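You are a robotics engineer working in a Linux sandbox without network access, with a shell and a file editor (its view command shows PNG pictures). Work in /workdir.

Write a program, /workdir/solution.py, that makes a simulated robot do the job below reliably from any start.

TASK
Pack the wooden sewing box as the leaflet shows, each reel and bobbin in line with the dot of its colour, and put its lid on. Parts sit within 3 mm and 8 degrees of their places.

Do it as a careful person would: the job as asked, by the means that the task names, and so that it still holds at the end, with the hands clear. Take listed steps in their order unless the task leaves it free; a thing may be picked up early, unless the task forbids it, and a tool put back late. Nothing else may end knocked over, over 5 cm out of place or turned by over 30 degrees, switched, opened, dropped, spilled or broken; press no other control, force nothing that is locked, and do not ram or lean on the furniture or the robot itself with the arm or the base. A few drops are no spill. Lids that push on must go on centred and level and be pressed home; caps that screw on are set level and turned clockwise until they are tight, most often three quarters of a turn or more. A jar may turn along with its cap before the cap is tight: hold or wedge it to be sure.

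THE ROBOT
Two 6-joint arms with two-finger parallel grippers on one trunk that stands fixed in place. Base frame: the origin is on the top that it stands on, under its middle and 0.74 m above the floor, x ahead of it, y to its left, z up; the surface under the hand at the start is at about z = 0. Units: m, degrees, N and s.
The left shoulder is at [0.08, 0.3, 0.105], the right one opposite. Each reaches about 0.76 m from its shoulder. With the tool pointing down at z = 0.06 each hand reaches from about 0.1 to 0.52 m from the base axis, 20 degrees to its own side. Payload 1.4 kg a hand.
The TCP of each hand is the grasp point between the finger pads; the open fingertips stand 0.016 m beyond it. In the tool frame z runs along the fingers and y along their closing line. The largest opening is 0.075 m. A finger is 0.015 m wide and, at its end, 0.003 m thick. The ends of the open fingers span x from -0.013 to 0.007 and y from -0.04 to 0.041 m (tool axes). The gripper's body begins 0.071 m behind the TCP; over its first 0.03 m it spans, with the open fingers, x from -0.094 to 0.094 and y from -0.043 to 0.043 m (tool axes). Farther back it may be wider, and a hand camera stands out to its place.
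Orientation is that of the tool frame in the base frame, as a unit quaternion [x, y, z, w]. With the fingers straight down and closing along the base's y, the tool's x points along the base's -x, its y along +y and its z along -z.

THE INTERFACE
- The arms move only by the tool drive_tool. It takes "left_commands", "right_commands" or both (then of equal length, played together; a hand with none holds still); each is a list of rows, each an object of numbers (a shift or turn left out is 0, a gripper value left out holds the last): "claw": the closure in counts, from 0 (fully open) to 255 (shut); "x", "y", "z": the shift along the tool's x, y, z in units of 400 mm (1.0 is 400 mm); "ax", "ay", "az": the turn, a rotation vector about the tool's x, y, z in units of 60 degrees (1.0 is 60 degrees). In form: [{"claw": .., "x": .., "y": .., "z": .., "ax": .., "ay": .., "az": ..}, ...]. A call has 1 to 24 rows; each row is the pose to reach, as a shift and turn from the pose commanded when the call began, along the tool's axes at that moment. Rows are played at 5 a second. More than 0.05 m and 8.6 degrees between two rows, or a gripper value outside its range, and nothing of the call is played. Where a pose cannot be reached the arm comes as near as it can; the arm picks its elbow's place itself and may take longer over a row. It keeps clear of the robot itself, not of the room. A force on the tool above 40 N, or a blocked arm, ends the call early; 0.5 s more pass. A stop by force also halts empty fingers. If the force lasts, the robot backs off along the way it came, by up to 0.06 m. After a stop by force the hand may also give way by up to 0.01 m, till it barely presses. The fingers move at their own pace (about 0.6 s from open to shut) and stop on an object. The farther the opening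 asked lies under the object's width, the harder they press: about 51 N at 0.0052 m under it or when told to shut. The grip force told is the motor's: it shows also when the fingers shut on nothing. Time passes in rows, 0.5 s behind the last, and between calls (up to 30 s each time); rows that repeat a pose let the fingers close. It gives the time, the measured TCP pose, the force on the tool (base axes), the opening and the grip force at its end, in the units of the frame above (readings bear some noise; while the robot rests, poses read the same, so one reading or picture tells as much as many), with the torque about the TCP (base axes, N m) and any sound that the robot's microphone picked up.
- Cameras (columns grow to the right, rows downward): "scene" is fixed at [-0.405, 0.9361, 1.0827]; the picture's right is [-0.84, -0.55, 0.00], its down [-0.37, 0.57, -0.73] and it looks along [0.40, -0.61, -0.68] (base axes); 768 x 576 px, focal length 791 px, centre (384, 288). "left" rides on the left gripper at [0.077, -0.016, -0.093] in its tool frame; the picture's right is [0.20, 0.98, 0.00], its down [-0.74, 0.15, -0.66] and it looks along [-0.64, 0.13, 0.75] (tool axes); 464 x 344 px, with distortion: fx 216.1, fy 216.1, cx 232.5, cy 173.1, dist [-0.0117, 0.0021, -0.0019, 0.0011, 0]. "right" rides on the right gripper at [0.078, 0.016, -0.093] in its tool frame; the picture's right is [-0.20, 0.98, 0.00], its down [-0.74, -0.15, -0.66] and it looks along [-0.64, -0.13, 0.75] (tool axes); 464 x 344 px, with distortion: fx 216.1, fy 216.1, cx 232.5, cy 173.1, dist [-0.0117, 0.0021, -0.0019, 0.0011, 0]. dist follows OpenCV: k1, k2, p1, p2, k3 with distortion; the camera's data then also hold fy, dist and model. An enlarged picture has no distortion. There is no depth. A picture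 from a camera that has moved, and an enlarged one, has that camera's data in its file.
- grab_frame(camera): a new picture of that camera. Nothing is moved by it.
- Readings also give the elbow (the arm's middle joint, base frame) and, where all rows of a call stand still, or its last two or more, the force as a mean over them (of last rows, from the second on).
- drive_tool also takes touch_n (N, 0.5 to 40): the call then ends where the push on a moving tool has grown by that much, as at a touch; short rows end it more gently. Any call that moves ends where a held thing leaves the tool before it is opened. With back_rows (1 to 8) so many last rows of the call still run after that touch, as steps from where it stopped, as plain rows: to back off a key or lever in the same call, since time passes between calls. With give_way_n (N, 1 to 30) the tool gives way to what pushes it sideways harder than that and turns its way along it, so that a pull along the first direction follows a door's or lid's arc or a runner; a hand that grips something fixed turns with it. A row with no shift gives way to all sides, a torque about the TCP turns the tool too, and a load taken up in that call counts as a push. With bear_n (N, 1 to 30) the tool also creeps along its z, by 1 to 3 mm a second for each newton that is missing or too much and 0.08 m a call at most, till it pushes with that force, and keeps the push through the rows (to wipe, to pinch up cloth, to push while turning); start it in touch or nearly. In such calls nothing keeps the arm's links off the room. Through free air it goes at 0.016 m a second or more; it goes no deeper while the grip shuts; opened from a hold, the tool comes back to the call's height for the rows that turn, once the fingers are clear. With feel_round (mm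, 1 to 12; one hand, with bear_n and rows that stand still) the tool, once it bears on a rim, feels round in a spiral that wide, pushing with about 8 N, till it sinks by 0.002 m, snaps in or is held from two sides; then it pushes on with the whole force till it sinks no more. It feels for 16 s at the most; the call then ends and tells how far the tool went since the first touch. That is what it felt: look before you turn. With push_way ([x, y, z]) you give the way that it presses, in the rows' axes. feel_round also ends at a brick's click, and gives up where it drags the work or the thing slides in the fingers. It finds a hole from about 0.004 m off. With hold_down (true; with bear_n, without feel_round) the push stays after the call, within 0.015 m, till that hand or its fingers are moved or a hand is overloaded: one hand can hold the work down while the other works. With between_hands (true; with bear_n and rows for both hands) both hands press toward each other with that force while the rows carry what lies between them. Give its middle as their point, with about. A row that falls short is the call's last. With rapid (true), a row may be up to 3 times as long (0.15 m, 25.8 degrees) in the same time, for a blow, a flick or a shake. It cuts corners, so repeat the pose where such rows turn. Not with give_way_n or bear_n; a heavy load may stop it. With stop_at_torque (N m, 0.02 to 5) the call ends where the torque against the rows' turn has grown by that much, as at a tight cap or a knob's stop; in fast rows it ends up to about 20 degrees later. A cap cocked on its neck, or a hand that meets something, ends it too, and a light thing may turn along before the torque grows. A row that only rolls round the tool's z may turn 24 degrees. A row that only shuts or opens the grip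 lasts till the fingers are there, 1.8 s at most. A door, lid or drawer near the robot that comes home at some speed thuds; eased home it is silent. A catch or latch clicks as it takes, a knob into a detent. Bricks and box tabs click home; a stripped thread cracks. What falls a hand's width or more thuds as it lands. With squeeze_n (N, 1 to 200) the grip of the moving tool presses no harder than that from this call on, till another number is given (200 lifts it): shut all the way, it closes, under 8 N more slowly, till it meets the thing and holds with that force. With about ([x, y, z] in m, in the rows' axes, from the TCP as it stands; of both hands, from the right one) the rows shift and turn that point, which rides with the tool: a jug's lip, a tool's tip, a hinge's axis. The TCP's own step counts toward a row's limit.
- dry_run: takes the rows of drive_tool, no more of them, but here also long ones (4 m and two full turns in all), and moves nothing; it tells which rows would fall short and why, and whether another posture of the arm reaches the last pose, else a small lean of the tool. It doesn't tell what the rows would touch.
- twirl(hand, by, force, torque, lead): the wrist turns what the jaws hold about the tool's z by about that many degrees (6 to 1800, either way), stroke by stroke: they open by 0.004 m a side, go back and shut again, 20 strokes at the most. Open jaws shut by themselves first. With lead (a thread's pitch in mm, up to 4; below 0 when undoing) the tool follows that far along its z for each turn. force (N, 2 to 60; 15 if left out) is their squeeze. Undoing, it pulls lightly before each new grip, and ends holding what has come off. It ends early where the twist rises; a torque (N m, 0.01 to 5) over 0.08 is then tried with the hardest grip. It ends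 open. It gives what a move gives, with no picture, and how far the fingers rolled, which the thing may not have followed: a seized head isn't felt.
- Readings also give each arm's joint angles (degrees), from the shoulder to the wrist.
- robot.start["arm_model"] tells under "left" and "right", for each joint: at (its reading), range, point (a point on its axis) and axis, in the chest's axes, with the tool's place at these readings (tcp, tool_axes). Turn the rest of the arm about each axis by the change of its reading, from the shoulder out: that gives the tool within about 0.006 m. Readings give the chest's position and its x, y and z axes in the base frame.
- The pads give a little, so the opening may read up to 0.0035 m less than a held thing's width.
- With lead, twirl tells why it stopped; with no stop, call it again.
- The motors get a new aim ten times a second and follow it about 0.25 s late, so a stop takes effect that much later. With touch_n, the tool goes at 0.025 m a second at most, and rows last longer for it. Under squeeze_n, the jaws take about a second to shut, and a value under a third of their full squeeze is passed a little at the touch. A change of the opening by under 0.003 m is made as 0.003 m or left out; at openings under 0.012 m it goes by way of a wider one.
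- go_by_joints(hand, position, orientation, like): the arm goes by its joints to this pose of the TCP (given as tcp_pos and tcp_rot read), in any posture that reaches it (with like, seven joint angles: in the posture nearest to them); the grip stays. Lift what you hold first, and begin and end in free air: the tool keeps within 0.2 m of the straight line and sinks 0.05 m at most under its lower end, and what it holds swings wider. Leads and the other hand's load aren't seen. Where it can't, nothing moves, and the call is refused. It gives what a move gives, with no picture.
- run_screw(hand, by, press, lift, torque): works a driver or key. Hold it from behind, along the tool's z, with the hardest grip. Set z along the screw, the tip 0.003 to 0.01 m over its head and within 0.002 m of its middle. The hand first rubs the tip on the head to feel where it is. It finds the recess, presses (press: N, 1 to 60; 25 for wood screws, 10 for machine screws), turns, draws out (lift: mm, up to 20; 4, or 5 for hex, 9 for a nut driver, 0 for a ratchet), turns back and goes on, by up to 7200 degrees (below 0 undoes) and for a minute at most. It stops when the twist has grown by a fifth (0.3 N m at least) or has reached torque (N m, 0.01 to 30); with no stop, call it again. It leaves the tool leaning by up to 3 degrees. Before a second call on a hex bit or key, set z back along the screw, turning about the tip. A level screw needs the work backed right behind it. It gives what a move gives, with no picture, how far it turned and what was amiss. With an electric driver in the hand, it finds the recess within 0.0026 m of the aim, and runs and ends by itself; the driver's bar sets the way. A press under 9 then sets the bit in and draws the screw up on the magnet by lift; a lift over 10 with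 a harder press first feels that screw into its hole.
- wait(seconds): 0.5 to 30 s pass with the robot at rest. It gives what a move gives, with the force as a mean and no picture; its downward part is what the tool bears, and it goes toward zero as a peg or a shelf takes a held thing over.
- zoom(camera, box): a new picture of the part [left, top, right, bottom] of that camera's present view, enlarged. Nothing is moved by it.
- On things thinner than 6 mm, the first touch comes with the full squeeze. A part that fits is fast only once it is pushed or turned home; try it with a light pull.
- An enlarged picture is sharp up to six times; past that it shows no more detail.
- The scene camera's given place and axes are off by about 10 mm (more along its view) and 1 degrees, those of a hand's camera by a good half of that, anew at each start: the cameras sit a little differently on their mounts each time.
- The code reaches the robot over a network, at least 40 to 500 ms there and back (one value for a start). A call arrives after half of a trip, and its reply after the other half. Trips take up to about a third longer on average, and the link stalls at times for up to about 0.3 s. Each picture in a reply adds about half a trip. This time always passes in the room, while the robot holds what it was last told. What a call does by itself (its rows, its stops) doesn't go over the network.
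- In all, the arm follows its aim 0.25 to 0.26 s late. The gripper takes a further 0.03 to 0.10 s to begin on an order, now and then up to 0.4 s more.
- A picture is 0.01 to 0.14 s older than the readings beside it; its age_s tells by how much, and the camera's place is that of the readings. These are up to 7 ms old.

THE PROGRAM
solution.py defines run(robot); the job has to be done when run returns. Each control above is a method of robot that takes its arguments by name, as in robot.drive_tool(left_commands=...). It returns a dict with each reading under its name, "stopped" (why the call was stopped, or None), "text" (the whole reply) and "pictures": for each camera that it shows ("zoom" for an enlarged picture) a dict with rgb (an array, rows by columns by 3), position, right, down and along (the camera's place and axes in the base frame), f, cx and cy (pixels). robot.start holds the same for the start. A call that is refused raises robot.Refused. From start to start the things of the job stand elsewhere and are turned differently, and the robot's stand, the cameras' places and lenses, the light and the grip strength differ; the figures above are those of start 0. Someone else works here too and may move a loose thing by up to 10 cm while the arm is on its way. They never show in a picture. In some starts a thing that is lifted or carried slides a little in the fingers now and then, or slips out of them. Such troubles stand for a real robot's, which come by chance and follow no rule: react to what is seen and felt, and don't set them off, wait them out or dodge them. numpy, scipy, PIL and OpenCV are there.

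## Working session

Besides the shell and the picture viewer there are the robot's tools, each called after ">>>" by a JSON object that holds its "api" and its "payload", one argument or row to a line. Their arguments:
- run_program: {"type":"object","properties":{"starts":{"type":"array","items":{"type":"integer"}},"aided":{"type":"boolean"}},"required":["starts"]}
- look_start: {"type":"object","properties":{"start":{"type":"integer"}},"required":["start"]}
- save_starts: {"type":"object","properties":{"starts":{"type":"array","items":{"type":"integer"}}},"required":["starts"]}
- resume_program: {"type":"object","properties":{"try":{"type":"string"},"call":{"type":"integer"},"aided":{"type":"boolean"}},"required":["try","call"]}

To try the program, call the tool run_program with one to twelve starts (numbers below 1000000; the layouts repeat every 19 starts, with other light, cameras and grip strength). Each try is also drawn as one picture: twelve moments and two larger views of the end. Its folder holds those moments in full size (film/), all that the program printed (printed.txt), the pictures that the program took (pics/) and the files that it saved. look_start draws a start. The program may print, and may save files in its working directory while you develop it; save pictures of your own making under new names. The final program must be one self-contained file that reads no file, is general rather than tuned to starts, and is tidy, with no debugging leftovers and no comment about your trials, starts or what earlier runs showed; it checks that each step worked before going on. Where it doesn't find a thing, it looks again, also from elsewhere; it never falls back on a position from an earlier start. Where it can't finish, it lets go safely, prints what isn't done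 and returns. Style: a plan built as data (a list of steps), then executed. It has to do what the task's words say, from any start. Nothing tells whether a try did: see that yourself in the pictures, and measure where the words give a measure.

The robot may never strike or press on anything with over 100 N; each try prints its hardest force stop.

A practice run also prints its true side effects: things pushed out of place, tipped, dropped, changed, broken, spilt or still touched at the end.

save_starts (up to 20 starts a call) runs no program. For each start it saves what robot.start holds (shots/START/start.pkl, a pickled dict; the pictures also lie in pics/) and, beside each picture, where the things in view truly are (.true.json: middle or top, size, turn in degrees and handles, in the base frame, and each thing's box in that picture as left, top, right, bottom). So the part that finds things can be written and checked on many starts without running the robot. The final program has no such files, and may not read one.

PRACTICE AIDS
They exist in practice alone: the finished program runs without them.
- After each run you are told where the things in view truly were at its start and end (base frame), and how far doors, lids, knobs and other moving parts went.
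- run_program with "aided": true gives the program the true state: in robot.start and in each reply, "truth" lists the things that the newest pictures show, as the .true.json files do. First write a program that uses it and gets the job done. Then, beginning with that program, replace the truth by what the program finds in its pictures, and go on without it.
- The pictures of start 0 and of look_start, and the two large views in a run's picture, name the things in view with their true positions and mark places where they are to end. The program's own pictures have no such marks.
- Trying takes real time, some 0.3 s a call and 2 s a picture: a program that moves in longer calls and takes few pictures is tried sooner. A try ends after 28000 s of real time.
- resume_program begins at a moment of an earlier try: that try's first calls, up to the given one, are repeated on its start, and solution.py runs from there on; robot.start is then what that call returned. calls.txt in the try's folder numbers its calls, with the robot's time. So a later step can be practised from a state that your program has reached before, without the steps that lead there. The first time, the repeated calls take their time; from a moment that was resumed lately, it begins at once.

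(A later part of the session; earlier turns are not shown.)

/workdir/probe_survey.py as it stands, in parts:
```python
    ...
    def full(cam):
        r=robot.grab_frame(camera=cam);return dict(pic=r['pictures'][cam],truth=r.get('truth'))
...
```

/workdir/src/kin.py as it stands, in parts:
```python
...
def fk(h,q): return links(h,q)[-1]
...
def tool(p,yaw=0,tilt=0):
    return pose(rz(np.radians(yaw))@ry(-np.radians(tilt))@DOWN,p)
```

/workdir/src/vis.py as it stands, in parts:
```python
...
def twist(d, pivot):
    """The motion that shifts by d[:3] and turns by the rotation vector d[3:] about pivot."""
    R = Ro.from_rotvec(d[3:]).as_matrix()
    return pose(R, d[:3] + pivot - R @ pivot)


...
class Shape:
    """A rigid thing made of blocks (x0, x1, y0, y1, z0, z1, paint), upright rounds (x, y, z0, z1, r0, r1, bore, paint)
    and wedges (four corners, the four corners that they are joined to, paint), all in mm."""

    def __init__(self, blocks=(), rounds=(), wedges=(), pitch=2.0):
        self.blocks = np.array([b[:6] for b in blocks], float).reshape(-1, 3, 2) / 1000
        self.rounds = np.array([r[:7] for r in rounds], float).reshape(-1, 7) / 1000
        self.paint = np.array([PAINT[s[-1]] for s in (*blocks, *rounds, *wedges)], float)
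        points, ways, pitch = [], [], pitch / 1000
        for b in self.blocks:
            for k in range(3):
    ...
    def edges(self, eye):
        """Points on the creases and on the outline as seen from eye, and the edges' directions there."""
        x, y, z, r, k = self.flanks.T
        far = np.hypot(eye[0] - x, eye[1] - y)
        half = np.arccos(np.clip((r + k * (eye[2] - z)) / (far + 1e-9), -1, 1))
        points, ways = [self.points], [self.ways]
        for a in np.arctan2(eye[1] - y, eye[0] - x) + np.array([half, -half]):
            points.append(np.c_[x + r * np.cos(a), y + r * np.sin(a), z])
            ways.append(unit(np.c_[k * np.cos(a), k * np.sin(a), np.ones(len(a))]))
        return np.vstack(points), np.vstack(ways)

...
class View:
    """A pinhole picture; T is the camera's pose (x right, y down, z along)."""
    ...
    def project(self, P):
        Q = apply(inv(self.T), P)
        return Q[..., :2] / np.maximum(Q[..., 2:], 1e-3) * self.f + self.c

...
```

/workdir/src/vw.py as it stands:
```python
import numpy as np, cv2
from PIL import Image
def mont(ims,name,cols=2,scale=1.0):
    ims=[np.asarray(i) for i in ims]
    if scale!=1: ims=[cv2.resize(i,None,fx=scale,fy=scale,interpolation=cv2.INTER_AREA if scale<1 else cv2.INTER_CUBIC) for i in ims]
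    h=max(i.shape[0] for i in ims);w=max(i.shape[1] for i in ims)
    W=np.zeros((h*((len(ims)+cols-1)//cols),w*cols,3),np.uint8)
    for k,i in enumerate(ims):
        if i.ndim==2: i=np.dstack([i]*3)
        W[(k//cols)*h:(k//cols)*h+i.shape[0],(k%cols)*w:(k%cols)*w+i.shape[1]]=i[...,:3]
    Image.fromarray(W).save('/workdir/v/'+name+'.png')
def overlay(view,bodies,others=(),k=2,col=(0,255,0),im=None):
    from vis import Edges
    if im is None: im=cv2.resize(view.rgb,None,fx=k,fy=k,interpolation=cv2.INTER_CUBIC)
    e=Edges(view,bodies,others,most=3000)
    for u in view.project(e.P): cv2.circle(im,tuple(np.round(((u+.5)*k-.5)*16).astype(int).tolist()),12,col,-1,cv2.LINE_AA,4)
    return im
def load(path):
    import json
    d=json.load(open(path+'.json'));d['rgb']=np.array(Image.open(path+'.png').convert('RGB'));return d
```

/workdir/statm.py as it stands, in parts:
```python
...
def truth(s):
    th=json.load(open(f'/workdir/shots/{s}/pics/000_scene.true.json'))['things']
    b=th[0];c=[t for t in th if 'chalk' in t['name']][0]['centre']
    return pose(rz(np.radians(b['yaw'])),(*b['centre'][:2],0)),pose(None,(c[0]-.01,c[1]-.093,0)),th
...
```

View /workdir/v/a.png

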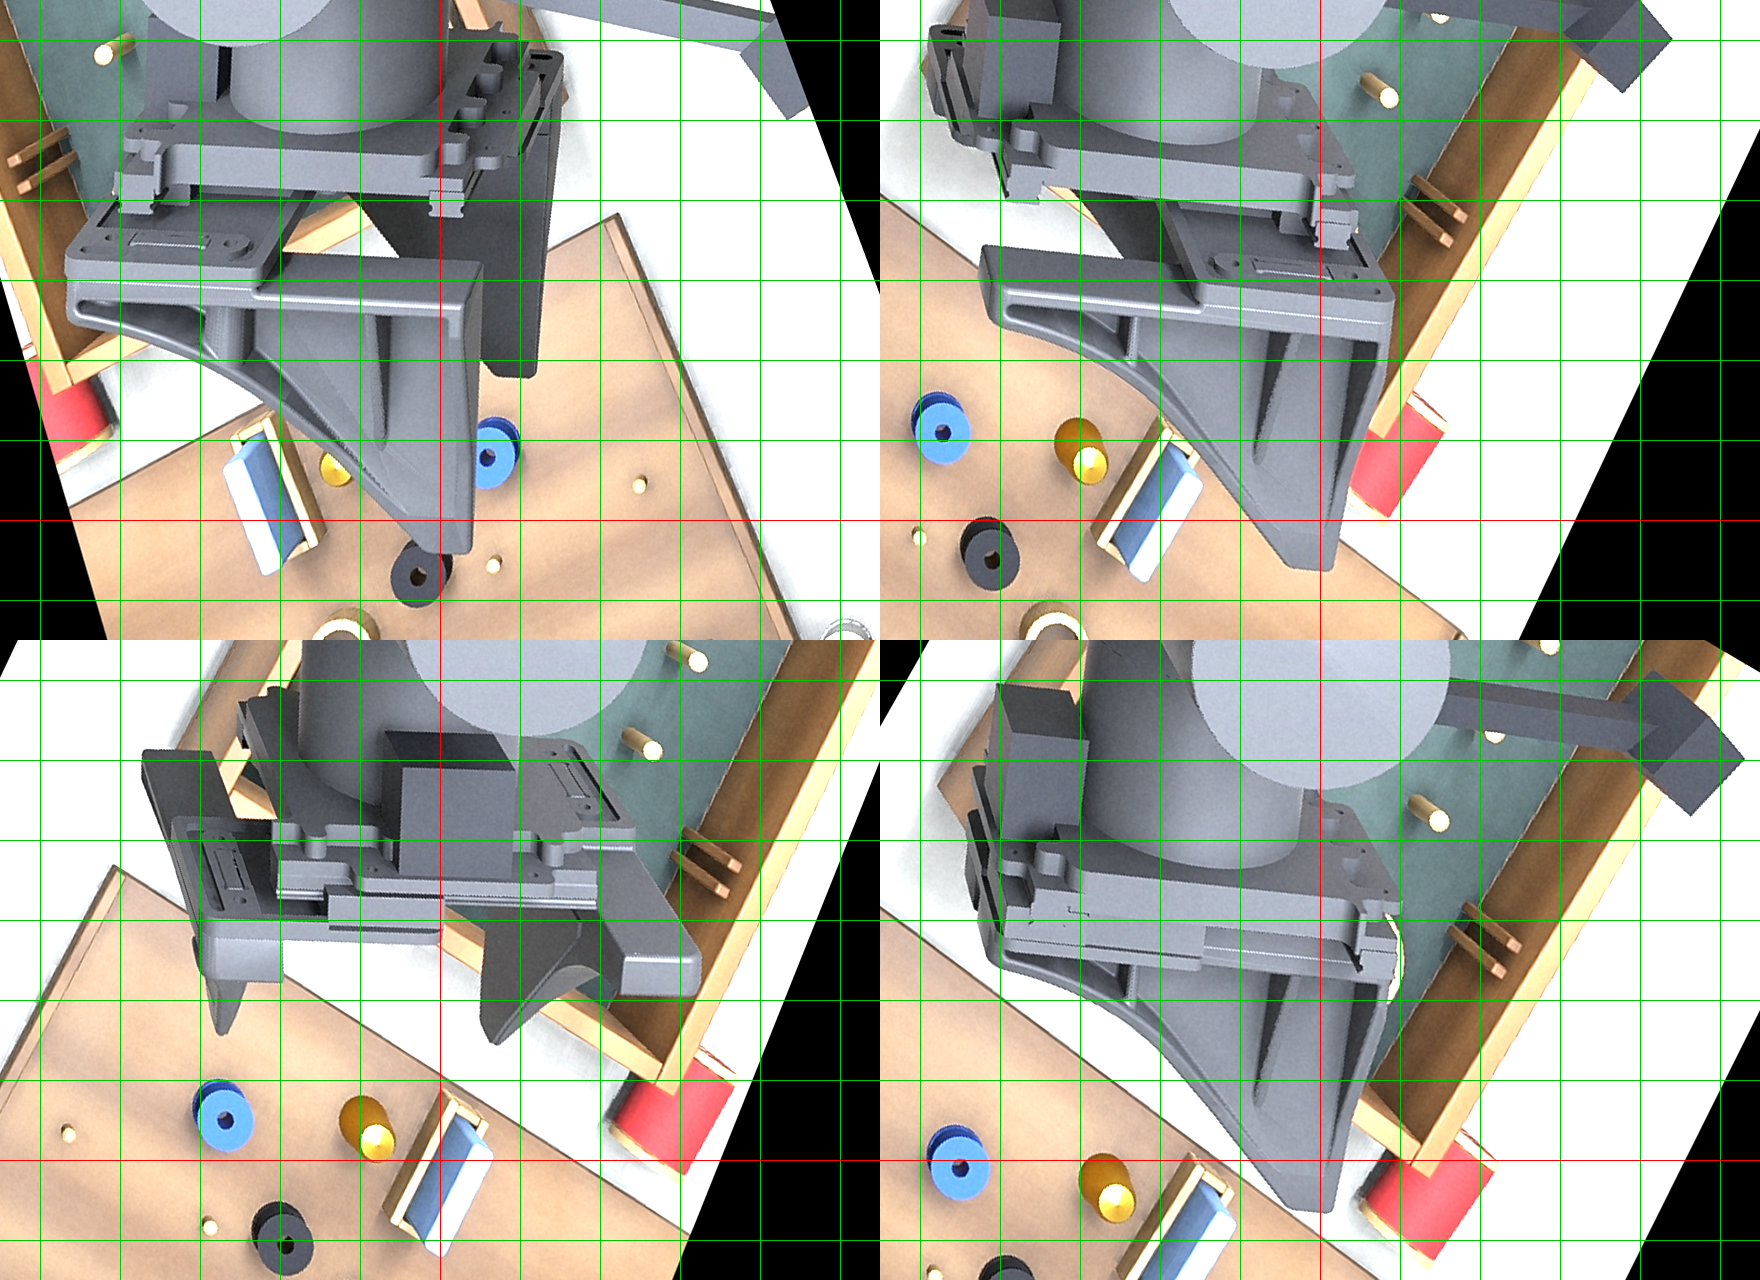

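```bash
cd /workdir && df -h . | tail -1 && mkdir -p old mod && cp -r src old/ && cat > mod/geometry.py <<'E'
import functools
import itertools

import cv2
import numpy as np
from scipy.spatial import ConvexHull
from scipy.spatial.transform import Rotation

# ---------------------------------------------------------------- geometry

MM, DEG = 0.001, np.pi / 180
X, Y, Z = range(3)


def turn(axis, angle):
    """Poses turned about one axis; like shift, inv and apply it takes whole arrays."""
    T, i, j = np.tile(np.eye(4), (*np.shape(angle), 1, 1)), (axis + 1) % 3, (axis + 2) % 3
    T[..., i, i] = T[..., j, j] = np.cos(angle)
    T[..., j, i], T[..., i, j] = np.sin(angle), -np.sin(angle)
    return T


def shift(x=0.0, y=0.0, z=0.0):
    T = np.tile(np.eye(4), (*np.broadcast(x, y, z).shape, 1, 1))
    T[..., X, 3], T[..., Y, 3], T[..., Z, 3] = x, y, z
    return T


def pose(rotation, position):
    T = shift(*np.transpose(position))
    T[..., :3, :3] = rotation.as_matrix()
    return T


def inv(T):
    return np.linalg.inv(T)


def apply(T, points):
    points = np.asarray(points)
    return points @ np.swapaxes(T[..., :3, :3], -1, -2) + (T[..., None, :3, 3] if points.ndim > 1 else T[..., :3, 3])


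def length(v):
    return np.linalg.norm(v, axis=-1)


def unit(v):
    return v / (length(v)[..., None] + 1e-12)


def angle_between(a, b):
    return np.arccos(np.clip((a * b).sum(-1), -1, 1))


def twist(d, pivot):
    """The motion that shifts by d[:3] and turns by the rotation vector d[3:] about pivot."""
    return pose(Rotation.from_rotvec(d[..., 3:]), d[..., :3] + pivot) @ shift(*np.negative(pivot))


def untwist(T, pivot):
    return np.concatenate([apply(T, pivot) - pivot, Rotation.from_matrix(T[..., :3, :3]).as_rotvec()], -1)


def spread(mm, degrees):
    """The covariance of a twist."""
    return np.diag(np.r_[np.broadcast_to(mm, 3) * MM, np.broadcast_to(degrees, 3) * DEG] ** 2)


# ---------------------------------------------------------------- the arms' build

SIDE = {'left': 1, 'right': -1}
SHOULDER = {hand: np.array([0.06, 0.3 * side, 0.105]) for hand, side in SIDE.items()}
LOWEST, HIGHEST = np.array([[-148, -88, 2, -88, -88, -118], [148, 118, 175, 88, 88, 118]]) * DEG
UPPER_ARM, FOREARM, FOREARM_RISE, WRIST = 0.264, 0.245, 0.06, 0.074
FLANGE = shift(0.1663, 0, -0.044) @ turn(Y, 90 * DEG)
LINKS = ((np.eye(4), Z), (shift(0.02), Y), (shift(z=UPPER_ARM) @ turn(Y, -90 * DEG), Y),
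         (shift(FOREARM, 0, FOREARM_RISE), Y), (shift(WRIST), Z), (np.eye(4), X))
# Balls that enclose an arm: link, x, y, z, radius (mm). Link 6 is the tool.
BALLS = np.array([(0, 0, 0, -70, 48), (0, 12, 0, -10, 55), *((1, 0, 0, z, 40) for z in range(50, 240, 30)), (1, 0, 0, 264, 55),
                  (2, 15, 0, 45, 58), (2, 55, 0, 55, 52), *((2, x, 0, 60, 38) for x in range(95, 220, 30)), (2, 245, 0, 60, 50),
                  (3, 35, 0, 25, 45), (3, 74, 0, 45, 45), (4, 10, 0, 0, 42), (5, 55, 0, 0, 42), (6, -70, 0, -85, 50),
                  (6, -44, 35, -75, 45), (6, -44, -35, -75, 45), (6, -10, 0, -65, 58), (6, -8, 25, -15, 33), (6, -8, -25, -15, 33),
                  (6, 20, 0, -118, 28), (6, 52, 0, -110, 26), (6, 83, 0, -100, 34)])
POLE = np.array([(-0.365 * (z - 0.1), 0, z, 0.024) for z in np.arange(0.16, 0.66, 0.02)])


def link_poses(hand, q):
    poses, T = [], shift(*SHOULDER[hand])
    for i, (offset, axis) in enumerate(LINKS):
        T = T @ offset @ turn(axis, q[..., i])
        poses.append(T)
    return np.stack([*poses, T @ FLANGE], -3)


def forward(hand, q):
    return link_poses(hand, q)[..., -1, :, :]


def arm_balls(hand, q):
    T = link_poses(hand, q)[..., BALLS[:, 0], :3, :]
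    centres = (T[..., :3] @ (BALLS[:, 1:4, None] * MM))[..., 0] + T[..., 3]
    return np.concatenate([centres, np.broadcast_to(BALLS[:, 4:] * MM, (*centres.shape[:-1], 1))], -1)


def inverse(hand, T):
    """The joint angles for tool poses; out of reach, the elbow's angle lies beyond its range."""
    T = shift(*-SHOULDER[hand]) @ T @ inv(FLANGE)
    base = np.arctan2(T[..., Y, 3], T[..., X, 3])
    T = turn(Z, -base) @ T
    pitch = np.arctan2(-T[..., Z, X], T[..., X, X])
    out, up = T[..., X, 3] - 0.02 - WRIST * np.cos(pitch), T[..., Z, 3] + WRIST * np.sin(pitch)
    fore = np.hypot(FOREARM, FOREARM_RISE)
    cosine = (out ** 2 + up ** 2 - UPPER_ARM ** 2 - fore ** 2) / (2 * UPPER_ARM * fore)
    bend = np.arccos(np.clip(cosine, -1, 1))
    shoulder = np.arctan2(out, up) - np.arctan2(fore * np.sin(bend), UPPER_ARM + fore * np.cos(bend))
    elbow = bend + np.arctan2(FOREARM_RISE, FOREARM)
    return np.stack([base, shoulder, np.where(cosine < 1, elbow, -1.0), pitch - shoulder - elbow + np.pi / 2,
                     np.arcsin(np.clip(T[..., Y, X], -1, 1)), np.arctan2(-T[..., Y, Z], T[..., Y, Y])], -1)


def joint_room(q):
    """How far the joints are from their stops, and the elbow from being stretched."""
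    return np.minimum(np.minimum(q - LOWEST, HIGHEST - q).min(-1), (q[..., 2] - 28 * DEG) / 2)
E
cat > mod/shapes.py <<'E'
from geometry import *

# ---------------------------------------------------------------- shapes

PAINT = dict(wall=(165, 110, 70), beech=(228, 195, 145), felt=(52, 70, 70), table=(195, 195, 195), board=(150, 110, 80),
             lid=(195, 135, 85), white=(235, 235, 235), black=(50, 50, 55), red=(200, 55, 55), blue=(65, 105, 205),
             yellow=(225, 190, 50), pink=(240, 155, 200), green=(65, 140, 85), purple=(125, 70, 190), brass=(215, 145, 30),
             gold=(235, 190, 80), chalk=(150, 190, 245), steel=(200, 190, 185), grip=(55, 55, 58), bore=(70, 55, 40),
             plate=(85, 85, 92), foot=(140, 140, 142), paper=(240, 240, 240), ink=(110, 65, 35))
PAINTS, RGB = list(PAINT), np.array(list(PAINT.values()), float)
THREADS = ('white', 'black', 'red', 'blue', 'yellow')


class Shape:
    """A rigid thing made of blocks (x0, x1, y0, y1, z0, z1, paint), upright rounds (x, y, z0, z1, r0, r1, bore, paint)
    and wedges (four corners, the four corners that they are joined to, paint), all in mm."""

    def __init__(self, blocks=(), rounds=(), wedges=(), pitch=2.0):
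        self.blocks = np.sort(np.array([b[:6] for b in blocks], float).reshape(-1, 3, 2)) * MM
        self.rounds = np.array([r[:7] for r in rounds], float).reshape(-1, 7) * MM
        self.paints = np.array([PAINTS.index(s[-1]) for s in (*blocks, *rounds, *wedges)])
        self.hulls, self.wedges, lines, circles, flanks = [], [], [], [], []
        for b in self.blocks:
            corners = np.array(list(itertools.product(*b)))
            self.hulls.append(corners)
            lines += [(corners[i], corners[i | bit]) for i in range(8) for bit in (1, 2, 4) if not i & bit]
        for x, y, z0, z1, r0, r1, bore in self.rounds:
            a = np.arange(16) * np.pi / 8
            self.hulls.append(np.vstack([np.c_[x + r * np.cos(a), y + r * np.sin(a), z + 0 * a] for z, r in ((z0, r0), (z1, r1))]))
            circles += [(x, y, round(z, 3 if z1 - z0 < 0.3 * MM else 6), r) for z, r in ((z0, r0), (z1, r1), (z0, bore), (z1, bore)) if r > 0]
            n = round((z1 - z0) / MM / pitch * 1.5)
            flanks += [(x, y, z0 + t * (z1 - z0), r0 + t * (r1 - r0), (r1 - r0) / (z1 - z0)) for t in (np.arange(n) + 0.5) / max(n, 1)]
        for a, b, _ in wedges:
            a, b = np.array(a) * MM, np.array(b) * MM
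            self.hulls.append(np.vstack([a, b]))
            self.wedges.append(ConvexHull(self.hulls[-1]).equations)
            lines += [*zip(a, b), *zip(a, np.roll(a, 1, 0))]
        points, ways = [], []
        for p, q in lines:
            n = int(np.clip(length(q - p) / MM / pitch + 0.4, 1, 60))
            points.append(p + (q - p) * (np.arange(n)[:, None] + 0.5) / n)
            ways.append(np.tile(unit(q - p), (n, 1)))
        for x, y, z, r in sorted(set(circles)):
            a = np.linspace(0, 2 * np.pi, max(10, round(2 * np.pi * r / MM / pitch)), endpoint=False)
            points.append(np.c_[x + r * np.cos(a), y + r * np.sin(a), z + 0 * a])
            ways.append(np.c_[-np.sin(a), np.cos(a), 0 * a])
        self.points, self.ways, self.flanks = np.vstack(points), np.vstack(ways), np.array(flanks).reshape(-1, 5)
        self.lo, self.hi = self.points.min(0), self.points.max(0)
        self.centre = (self.lo + self.hi) / 2
        self.radius = length(np.vstack(self.hulls) - self.centre).max()
        self.corners = np.array(list(itertools.product(*zip(self.lo, self.hi))))

    def edges(self, eye):
        """Points on the creases and on the outline as seen from eye, and the edges' directions there."""
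        x, y, z, r, slope = self.flanks.T
        half = np.arccos(np.clip((r + slope * (eye[Z] - z)) / (np.hypot(eye[X] - x, eye[Y] - y) + 1e-9), -1, 1))
        points, ways = [self.points], [self.ways]
        for a in np.arctan2(eye[Y] - y, eye[X] - x) + np.array([half, -half]):
            points.append(np.c_[x + r * np.cos(a), y + r * np.sin(a), z])
            ways.append(unit(np.c_[slope * np.cos(a), slope * np.sin(a), np.ones(len(a))]))
        return np.vstack(points), np.vstack(ways)

    def hit(self, eye, rays):
        """Distance, normal and paint where each ray first meets the shape."""
        rays = np.where(np.abs(rays) < 1e-9, 1e-9, rays)
        depth, normal, paint = np.full(len(rays), np.inf), np.zeros(rays.shape), np.zeros(len(rays), int)
        paints = iter(self.paints)
        for b, colour in zip(self.blocks, paints):
            t0, t1 = (b[:, :1] - eye[:, None]) / rays.T, (b[:, 1:] - eye[:, None]) / rays.T
            near = np.minimum(t0, t1)
            t = np.maximum.reduce(list(near))
            j = np.flatnonzero((t < np.minimum.reduce(list(np.maximum(t0, t1)))) & (t > 0) & (t < depth))
            depth[j], normal[j], paint[j] = t[j], -np.sign(rays[j]) * np.eye(3)[near[:, j].argmax(0)], colour
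        for (x, y, z0, z1, r0, r1, bore), colour in zip(self.rounds, paints):
            o, half, slope = eye - (x, y, (z0 + z1) / 2), (z1 - z0) / 2, (r1 - r0) / (z1 - z0)
            j = np.flatnonzero(o @ o - (rays @ o) ** 2 < max(r0, r1) ** 2 + half ** 2)
            if not len(j):
                continue
            D, up = rays[j], 1 if o[Z] > 0 else -1
            t = (up * half - o[Z]) / D[:, Z]
            rho = length(o[:2] + t[:, None] * D[:, :2])
            faces = [(t, (rho >= bore) & (rho < (r1 if up > 0 else r0)), np.tile((0.0, 0.0, up), (len(j), 1)), colour)]
            walls = [((r0 + r1) / 2 + slope * o[Z], slope, -1, colour), (bore, 0, 1, PAINTS.index('bore') if bore < 7 * MM else colour)]
            for r, k, root, coat in walls[:1 + (bore > 0)]:
                a, b = D[:, X] ** 2 + D[:, Y] ** 2 - (k * D[:, Z]) ** 2, D[:, :2] @ o[:2] - r * k * D[:, Z]
                square = b * b - a * (o[:2] @ o[:2] - r * r)
                t = (root * np.sqrt(np.abs(square)) - b) / (a + 1e-18)
                P = o + t[:, None] * D
                faces.append((t, (square > 0) & (np.abs(P[:, Z]) < half), np.c_[-root * P[:, :2], -k * length(P[:, :2])], coat))
            for t, met, N, coat in faces:
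                met &= (t > 0) & (t < depth[j])
                depth[j[met]], normal[j[met]], paint[j[met]] = t[met], unit(N[met]), coat
        for planes, colour in zip(self.wedges, paints):
            slope = planes[:, :3] @ rays.T
            t = -(planes[:, :3] @ eye + planes[:, 3])[:, None] / np.where(np.abs(slope) < 1e-9, 1e-9, slope)
            near = np.where(slope < 0, t, 0).max(0)
            j = np.flatnonzero((near < np.where(slope < 0, np.inf, t).min(0)) & (near > 0) & (near < depth))
            depth[j], normal[j], paint[j] = near[j], 0, colour
        return depth, normal, paint


class Body:
    def __init__(self, shape, T):
        self.shape, self.T = shape, T

    @property
    def centre(self):
        return apply(self.T, self.shape.centre)

    @property
    def corners(self):
        return apply(self.T, self.shape.corners)


def cast(eye, rays, bodies):
    """What each ray meets first: the distance, which body, its paint and the colour that it should show."""
    n = len(rays)
    depth, who, paint, light = np.full(n, 9.0), np.full(n, -1), np.full(n, PAINTS.index('foot')), np.ones(n)
    for i, body in enumerate(bodies):
        o = eye - body.centre
        j = np.flatnonzero(o @ o - (rays @ o) ** 2 < body.shape.radius ** 2)
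        if len(j):
            t, normal, coat = body.shape.hit(apply(inv(body.T), eye), rays[j] @ body.T[:3, :3])
            near = t < depth[j]
            j = j[near]
            depth[j], who[j], paint[j] = t[near], i, coat[near]
            light[j] = 0.5 + 0.5 * np.clip(normal[near] @ body.T[Z, :3], -0.3, 1)
    return depth, who, paint, RGB[paint] * light[:, None]


def frame(x, y, z0, z1, inner, outer, paint):
    """Four walls round a rectangle; inner and outer are half sizes."""
    return [block for s in (-1, 1) for block in (
        (x - outer[0], x + outer[0], y + s * inner[1], y + s * outer[1], z0, z1, paint),
        (x + s * inner[0], x + s * outer[0], y - inner[1], y + inner[1], z0, z1, paint))]


def lathe(*rounds):
    return Shape(rounds=[(0, 0, *r) for r in rounds], pitch=1.2)


QUARTERS = list(itertools.product((-1, 1), repeat=2))
FLOOR, SHELF, RIM = 8.6, 32.1, 68
COLUMNS, DOT_ROW = [-108 + 37 * i for i in range(5)], -41


@functools.cache
def box_shape(dots=()):
    blocks = [*frame(0, 0, 0, RIM, (130.2, 87.1), (138, 95), 'wall'), (-130.2, 130.2, -87.1, 87.1, 1, FLOOR, 'felt'),
              (-130.2, 56, -87.1, -36.2, FLOOR, SHELF, 'beech'), *frame(100, -62, FLOOR, 22, (20.7, 4.7), (23.9, 7.9), 'beech'),
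              *((64 + 3.25 * s, 64 + 6.7 * s, 82.3 * t, 87.1 * t, FLOOR, 54.7, 'wall') for s, t in QUARTERS)]
    rounds = [(-34, -2, FLOOR, 14.25, 27.7, 27.7, 24.6, 'beech'), (100, 52, FLOOR, 16.2, 23.7, 23.7, 20.55, 'beech'),
              (100, -26, FLOOR, 24.2, 11.6, 11.6, 8.45, 'beech'), (100, 6, FLOOR, 26.6, 8.5, 8.5, 0, 'beech'),
              (100, 6, 26.6, 35.5, 5.7, 5.7, 0, 'beech'), (100, 6, 35.5, 38.6, 5.7, 2.8, 0, 'beech')]
    for x in COLUMNS:
        rounds += [(x, 50, FLOOR, 33, 3.3, 3.3, 0, 'beech'), (x, 50, 33, 34.7, 3.3, 1.9, 0, 'beech'),
                   (x, -56, SHELF, 40.3, 2.55, 2.55, 0, 'beech'), (x, -56, 40.3, 41.3, 2.55, 1.3, 0, 'beech')]
    return Shape(blocks, rounds + [(x, DOT_ROW, SHELF, SHELF + 0.2, 4.4, 4.4, 0, dot) for x, dot in zip(COLUMNS, dots)])


TRAY = [(-139.9, 139.9, -119.8, 119.8, 0, 6, 'board'), *((135.4 * s, 139.9 * s, -119.8, 119.8, 6, 9.6, 'board') for s in (-1, 1))]
LID_BOARD = Shape(TRAY)
BOARD = Shape([*TRAY, *frame(9.9, 93.1, 6, 19.7, (4.7, 20.8), (8, 23.9), 'beech'),
               *((122 + 3.2 * s, 122 + 9 * s, 54.2 * t, 65.8 * t, 6, 19.5, 'beech') for s, t in QUARTERS)],
              [(9.9, 31.1, 6, 18, 11.9, 11.9, 8.8, 'beech'),
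               *((x, y, 6, 11.5, 2.1, 2.1, 0, 'beech') for x, y in ((-110, 31), (-110, -31), (-110, -93), (-50, 31), (-50, -93)))])
LEAFLET = Shape([*((x, x + 27, -210, 210, -2, 0, 'paper') for x in range(0, 297, 27)), (17, 79, -188, -88, 0, 0.2, 'ink')], pitch=4)
TABLE = Body(Shape([(-55, 800, -900, 1200, -30, 0, 'table')], pitch=100), np.eye(4))
STAND = Body(Shape([(24.6, 94.8, 200.7 * s, 400 * s, 0, 2, 'plate') for s in (-1, 1)], [(0, 0, 0, 44, 50, 50, 0, 'foot')]), np.eye(4))
POSTS = Body(Shape(rounds=[(0, 0, 44, 68, 43, 43, 0, 'grip'), (0, 0, 68, 108, 34, 30, 0, 'grip'), (-10, 0, 108, 175, 26, 26, 0, 'grip'),
                           *((60, 300 * s, 2, 140, 42, 42, 0, 'grip') for s in (-1, 1))]), np.eye(4))

# A finger's sections along the tool's z: z, back, front, thickness (mm).
FINGER = np.array([(16, -5.2, 4.6, 1.1), (13.4, -8.5, 7.1, 2.1), (-6.7, -24.2, 7, 5.3), (-20, -31.6, 7.8, 8.8),
                   (-42, -45.1, 9, 17.3), (-53, -60, 10, 22.5), (-61, -88, 11, 27.5), (-72, -88, 11, 27.5)])
PALM = Shape([(-94, 8, -43, 43, -95, -70, 'grip')], pitch=20)


@functools.cache
def finger_shape(side, sections=len(FINGER)):
    rings = [[(back, 0, z), (front, 0, z), (front, side * thick, z), (back + 0.3 * thick, 0.7 * side * thick, z)]
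             for z, back, front, thick in FINGER[:sections]]
    return Shape(wedges=[(a, b, 'grip') for a, b in zip(rings, rings[1:])], pitch=1.0)


def fingers(tool, opening, sections=len(FINGER)):
    return [Body(finger_shape(side, sections), tool @ shift(y=side * opening / 2)) for side in (-1, 1)]


def reel_shape(thread):
    return lathe((0, 1, 14, 15, 4, 'beech'), (1, 3, 15, 15, 4, 'beech'), (3, 41, 13.8, 13.8, 4, thread), (41, 43, 15, 15, 4, 'beech'),
                 (43, 44, 15, 14, 4, 'beech'), (44, 44.1, 12.4, 12.4, 4.7, thread), (-0.1, 0, 12.4, 12.4, 4.7, thread))


def bobbin_shape(thread):
    return lathe((0, 1.2, 10, 10, 3, thread), (1.2, 10.8, 9, 9, 3, thread), (10.8, 12, 10, 10, 3, thread))


DOME = [(21 + 19 * np.sin(a), 19.3 * np.cos(a)) for a in np.array([0, 22, 44, 66, 88]) * DEG]
CUSHION = lathe((0, 22, 20, 20, 0, 'beech'), *((z0, z1, r0, r1, 0, 'green') for (z0, r0), (z1, r1) in zip(DOME, DOME[1:])))
TAPE = lathe((0, 1.5, 22.3, 24, 0, 'pink'), (1.5, 16.5, 24, 24, 0, 'pink'), (16.5, 18, 24, 22.3, 0, 'pink'), (18, 18.1, 7.2, 7.2, 0, 'white'))
TUBE = lathe((0, 1, 7, 8, 0, 'purple'), (1, 24, 8, 8, 0, 'purple'), (24, 28, 8, 8, 0, 'steel'), (28, 51, 8, 8, 0, 'purple'),
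             (51, 52, 8, 7, 0, 'purple'))
THIMBLE = lathe((0, 1.5, 9, 9, 6.5, 'brass'), (1.5, 4, 9, 8.2, 6.5, 'brass'), (4, 16, 8.2, 7.4, 6.5, 'brass'), (16, 21, 7.4, 6, 0, 'brass'),
                (21, 22, 6, 0.1, 0, 'gold'))
CHALK = Shape([(-19.8, 19.8, -3.8, 3.8, 0, 39.8, 'chalk')], pitch=1.0)
DIVIDER = Shape([(-86.4, 86.4, -2.4, 2.4, 0, 50, 'beech')], pitch=1.5)
LID = Shape([(-129, 129, -86, 86, 0, 6, 'beech'), (-138, 138, -95, 95, 6, 12, 'lid'), (-30, 30, -8, 8, 12, 36, 'beech')])
E
cat > t.py <<'E'
import sys; sys.path.insert(0,'src')
from vw import *
import vis,pickle,kin
sys.path.insert(0,'mod')
from shapes import *
q=np.radians([20,10,80,40,30,50]);print(np.abs(forward('left',q)-kin.fk('left',q)).max(),np.abs(inverse('left',forward('left',q))-q).max())
cam=pickle.load(open('truecam.pkl','rb'));ims=[]
from statm import truth
for s in (0,13,7,4):
    o=pickle.load(open(f'runs/006_start{s}/survey.pkl','rb'));v=vis.View(o['scene']['pic']);v.T=cam[s];im=v.rgb.copy()
    for b in np.vstack([arm_balls(h,o['q'][h]) for h in SIDE]+[POLE]):
        d=apply(inv(v.T),b[:3])[2];cv2.circle(im,tuple(v.project(b[:3]).astype(int).tolist()),int(b[3]*v.f/d),(0,255,0),1)
    ims.append(im)
# leaflet
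for s,y in((16,.238),(2,.298)):
    v=vis.View(load(f'shots/{s}/pics/000_scene'));v.T=cam[s]
    if s==2: v=vis.View(pickle.load(open(f'runs/006_start{s}/survey.pkl','rb'))['leaf']['pic']);v.T=cam[s]
    T=truth(s)[1]@shift(.166,y,0.002)@turn(Y,-58*DEG)
    A,B=np.meshgrid(np.arange(.33,-.03,-.000625),np.arange(.24,-.24,-.000625),indexing='ij')
    im=cv2.remap(v.rgb,v.project(apply(T,np.dstack([A,B,0*A]).reshape(-1,3))).reshape(*A.shape,2).astype(np.float32),None,cv2.INTER_CUBIC)
    for a in range(0,301,50): cv2.line(im,(0,int((330-a)*1.6)),(999,int((330-a)*1.6)),(0,255,0),1)
    for a in (-210,-150,-100,-50,0,50,100,150,210): cv2.line(im,(int((240-a)*1.6),0),(int((240-a)*1.6),999),(0,255,0),1)
    ims.append(im)
mont(ims,'a',3,.85)
E
python t.py
```

```text
/dev/vda        252G  2.0G   80G   3% /
1.1102230246251565e-16 2.220446049250313e-16
```

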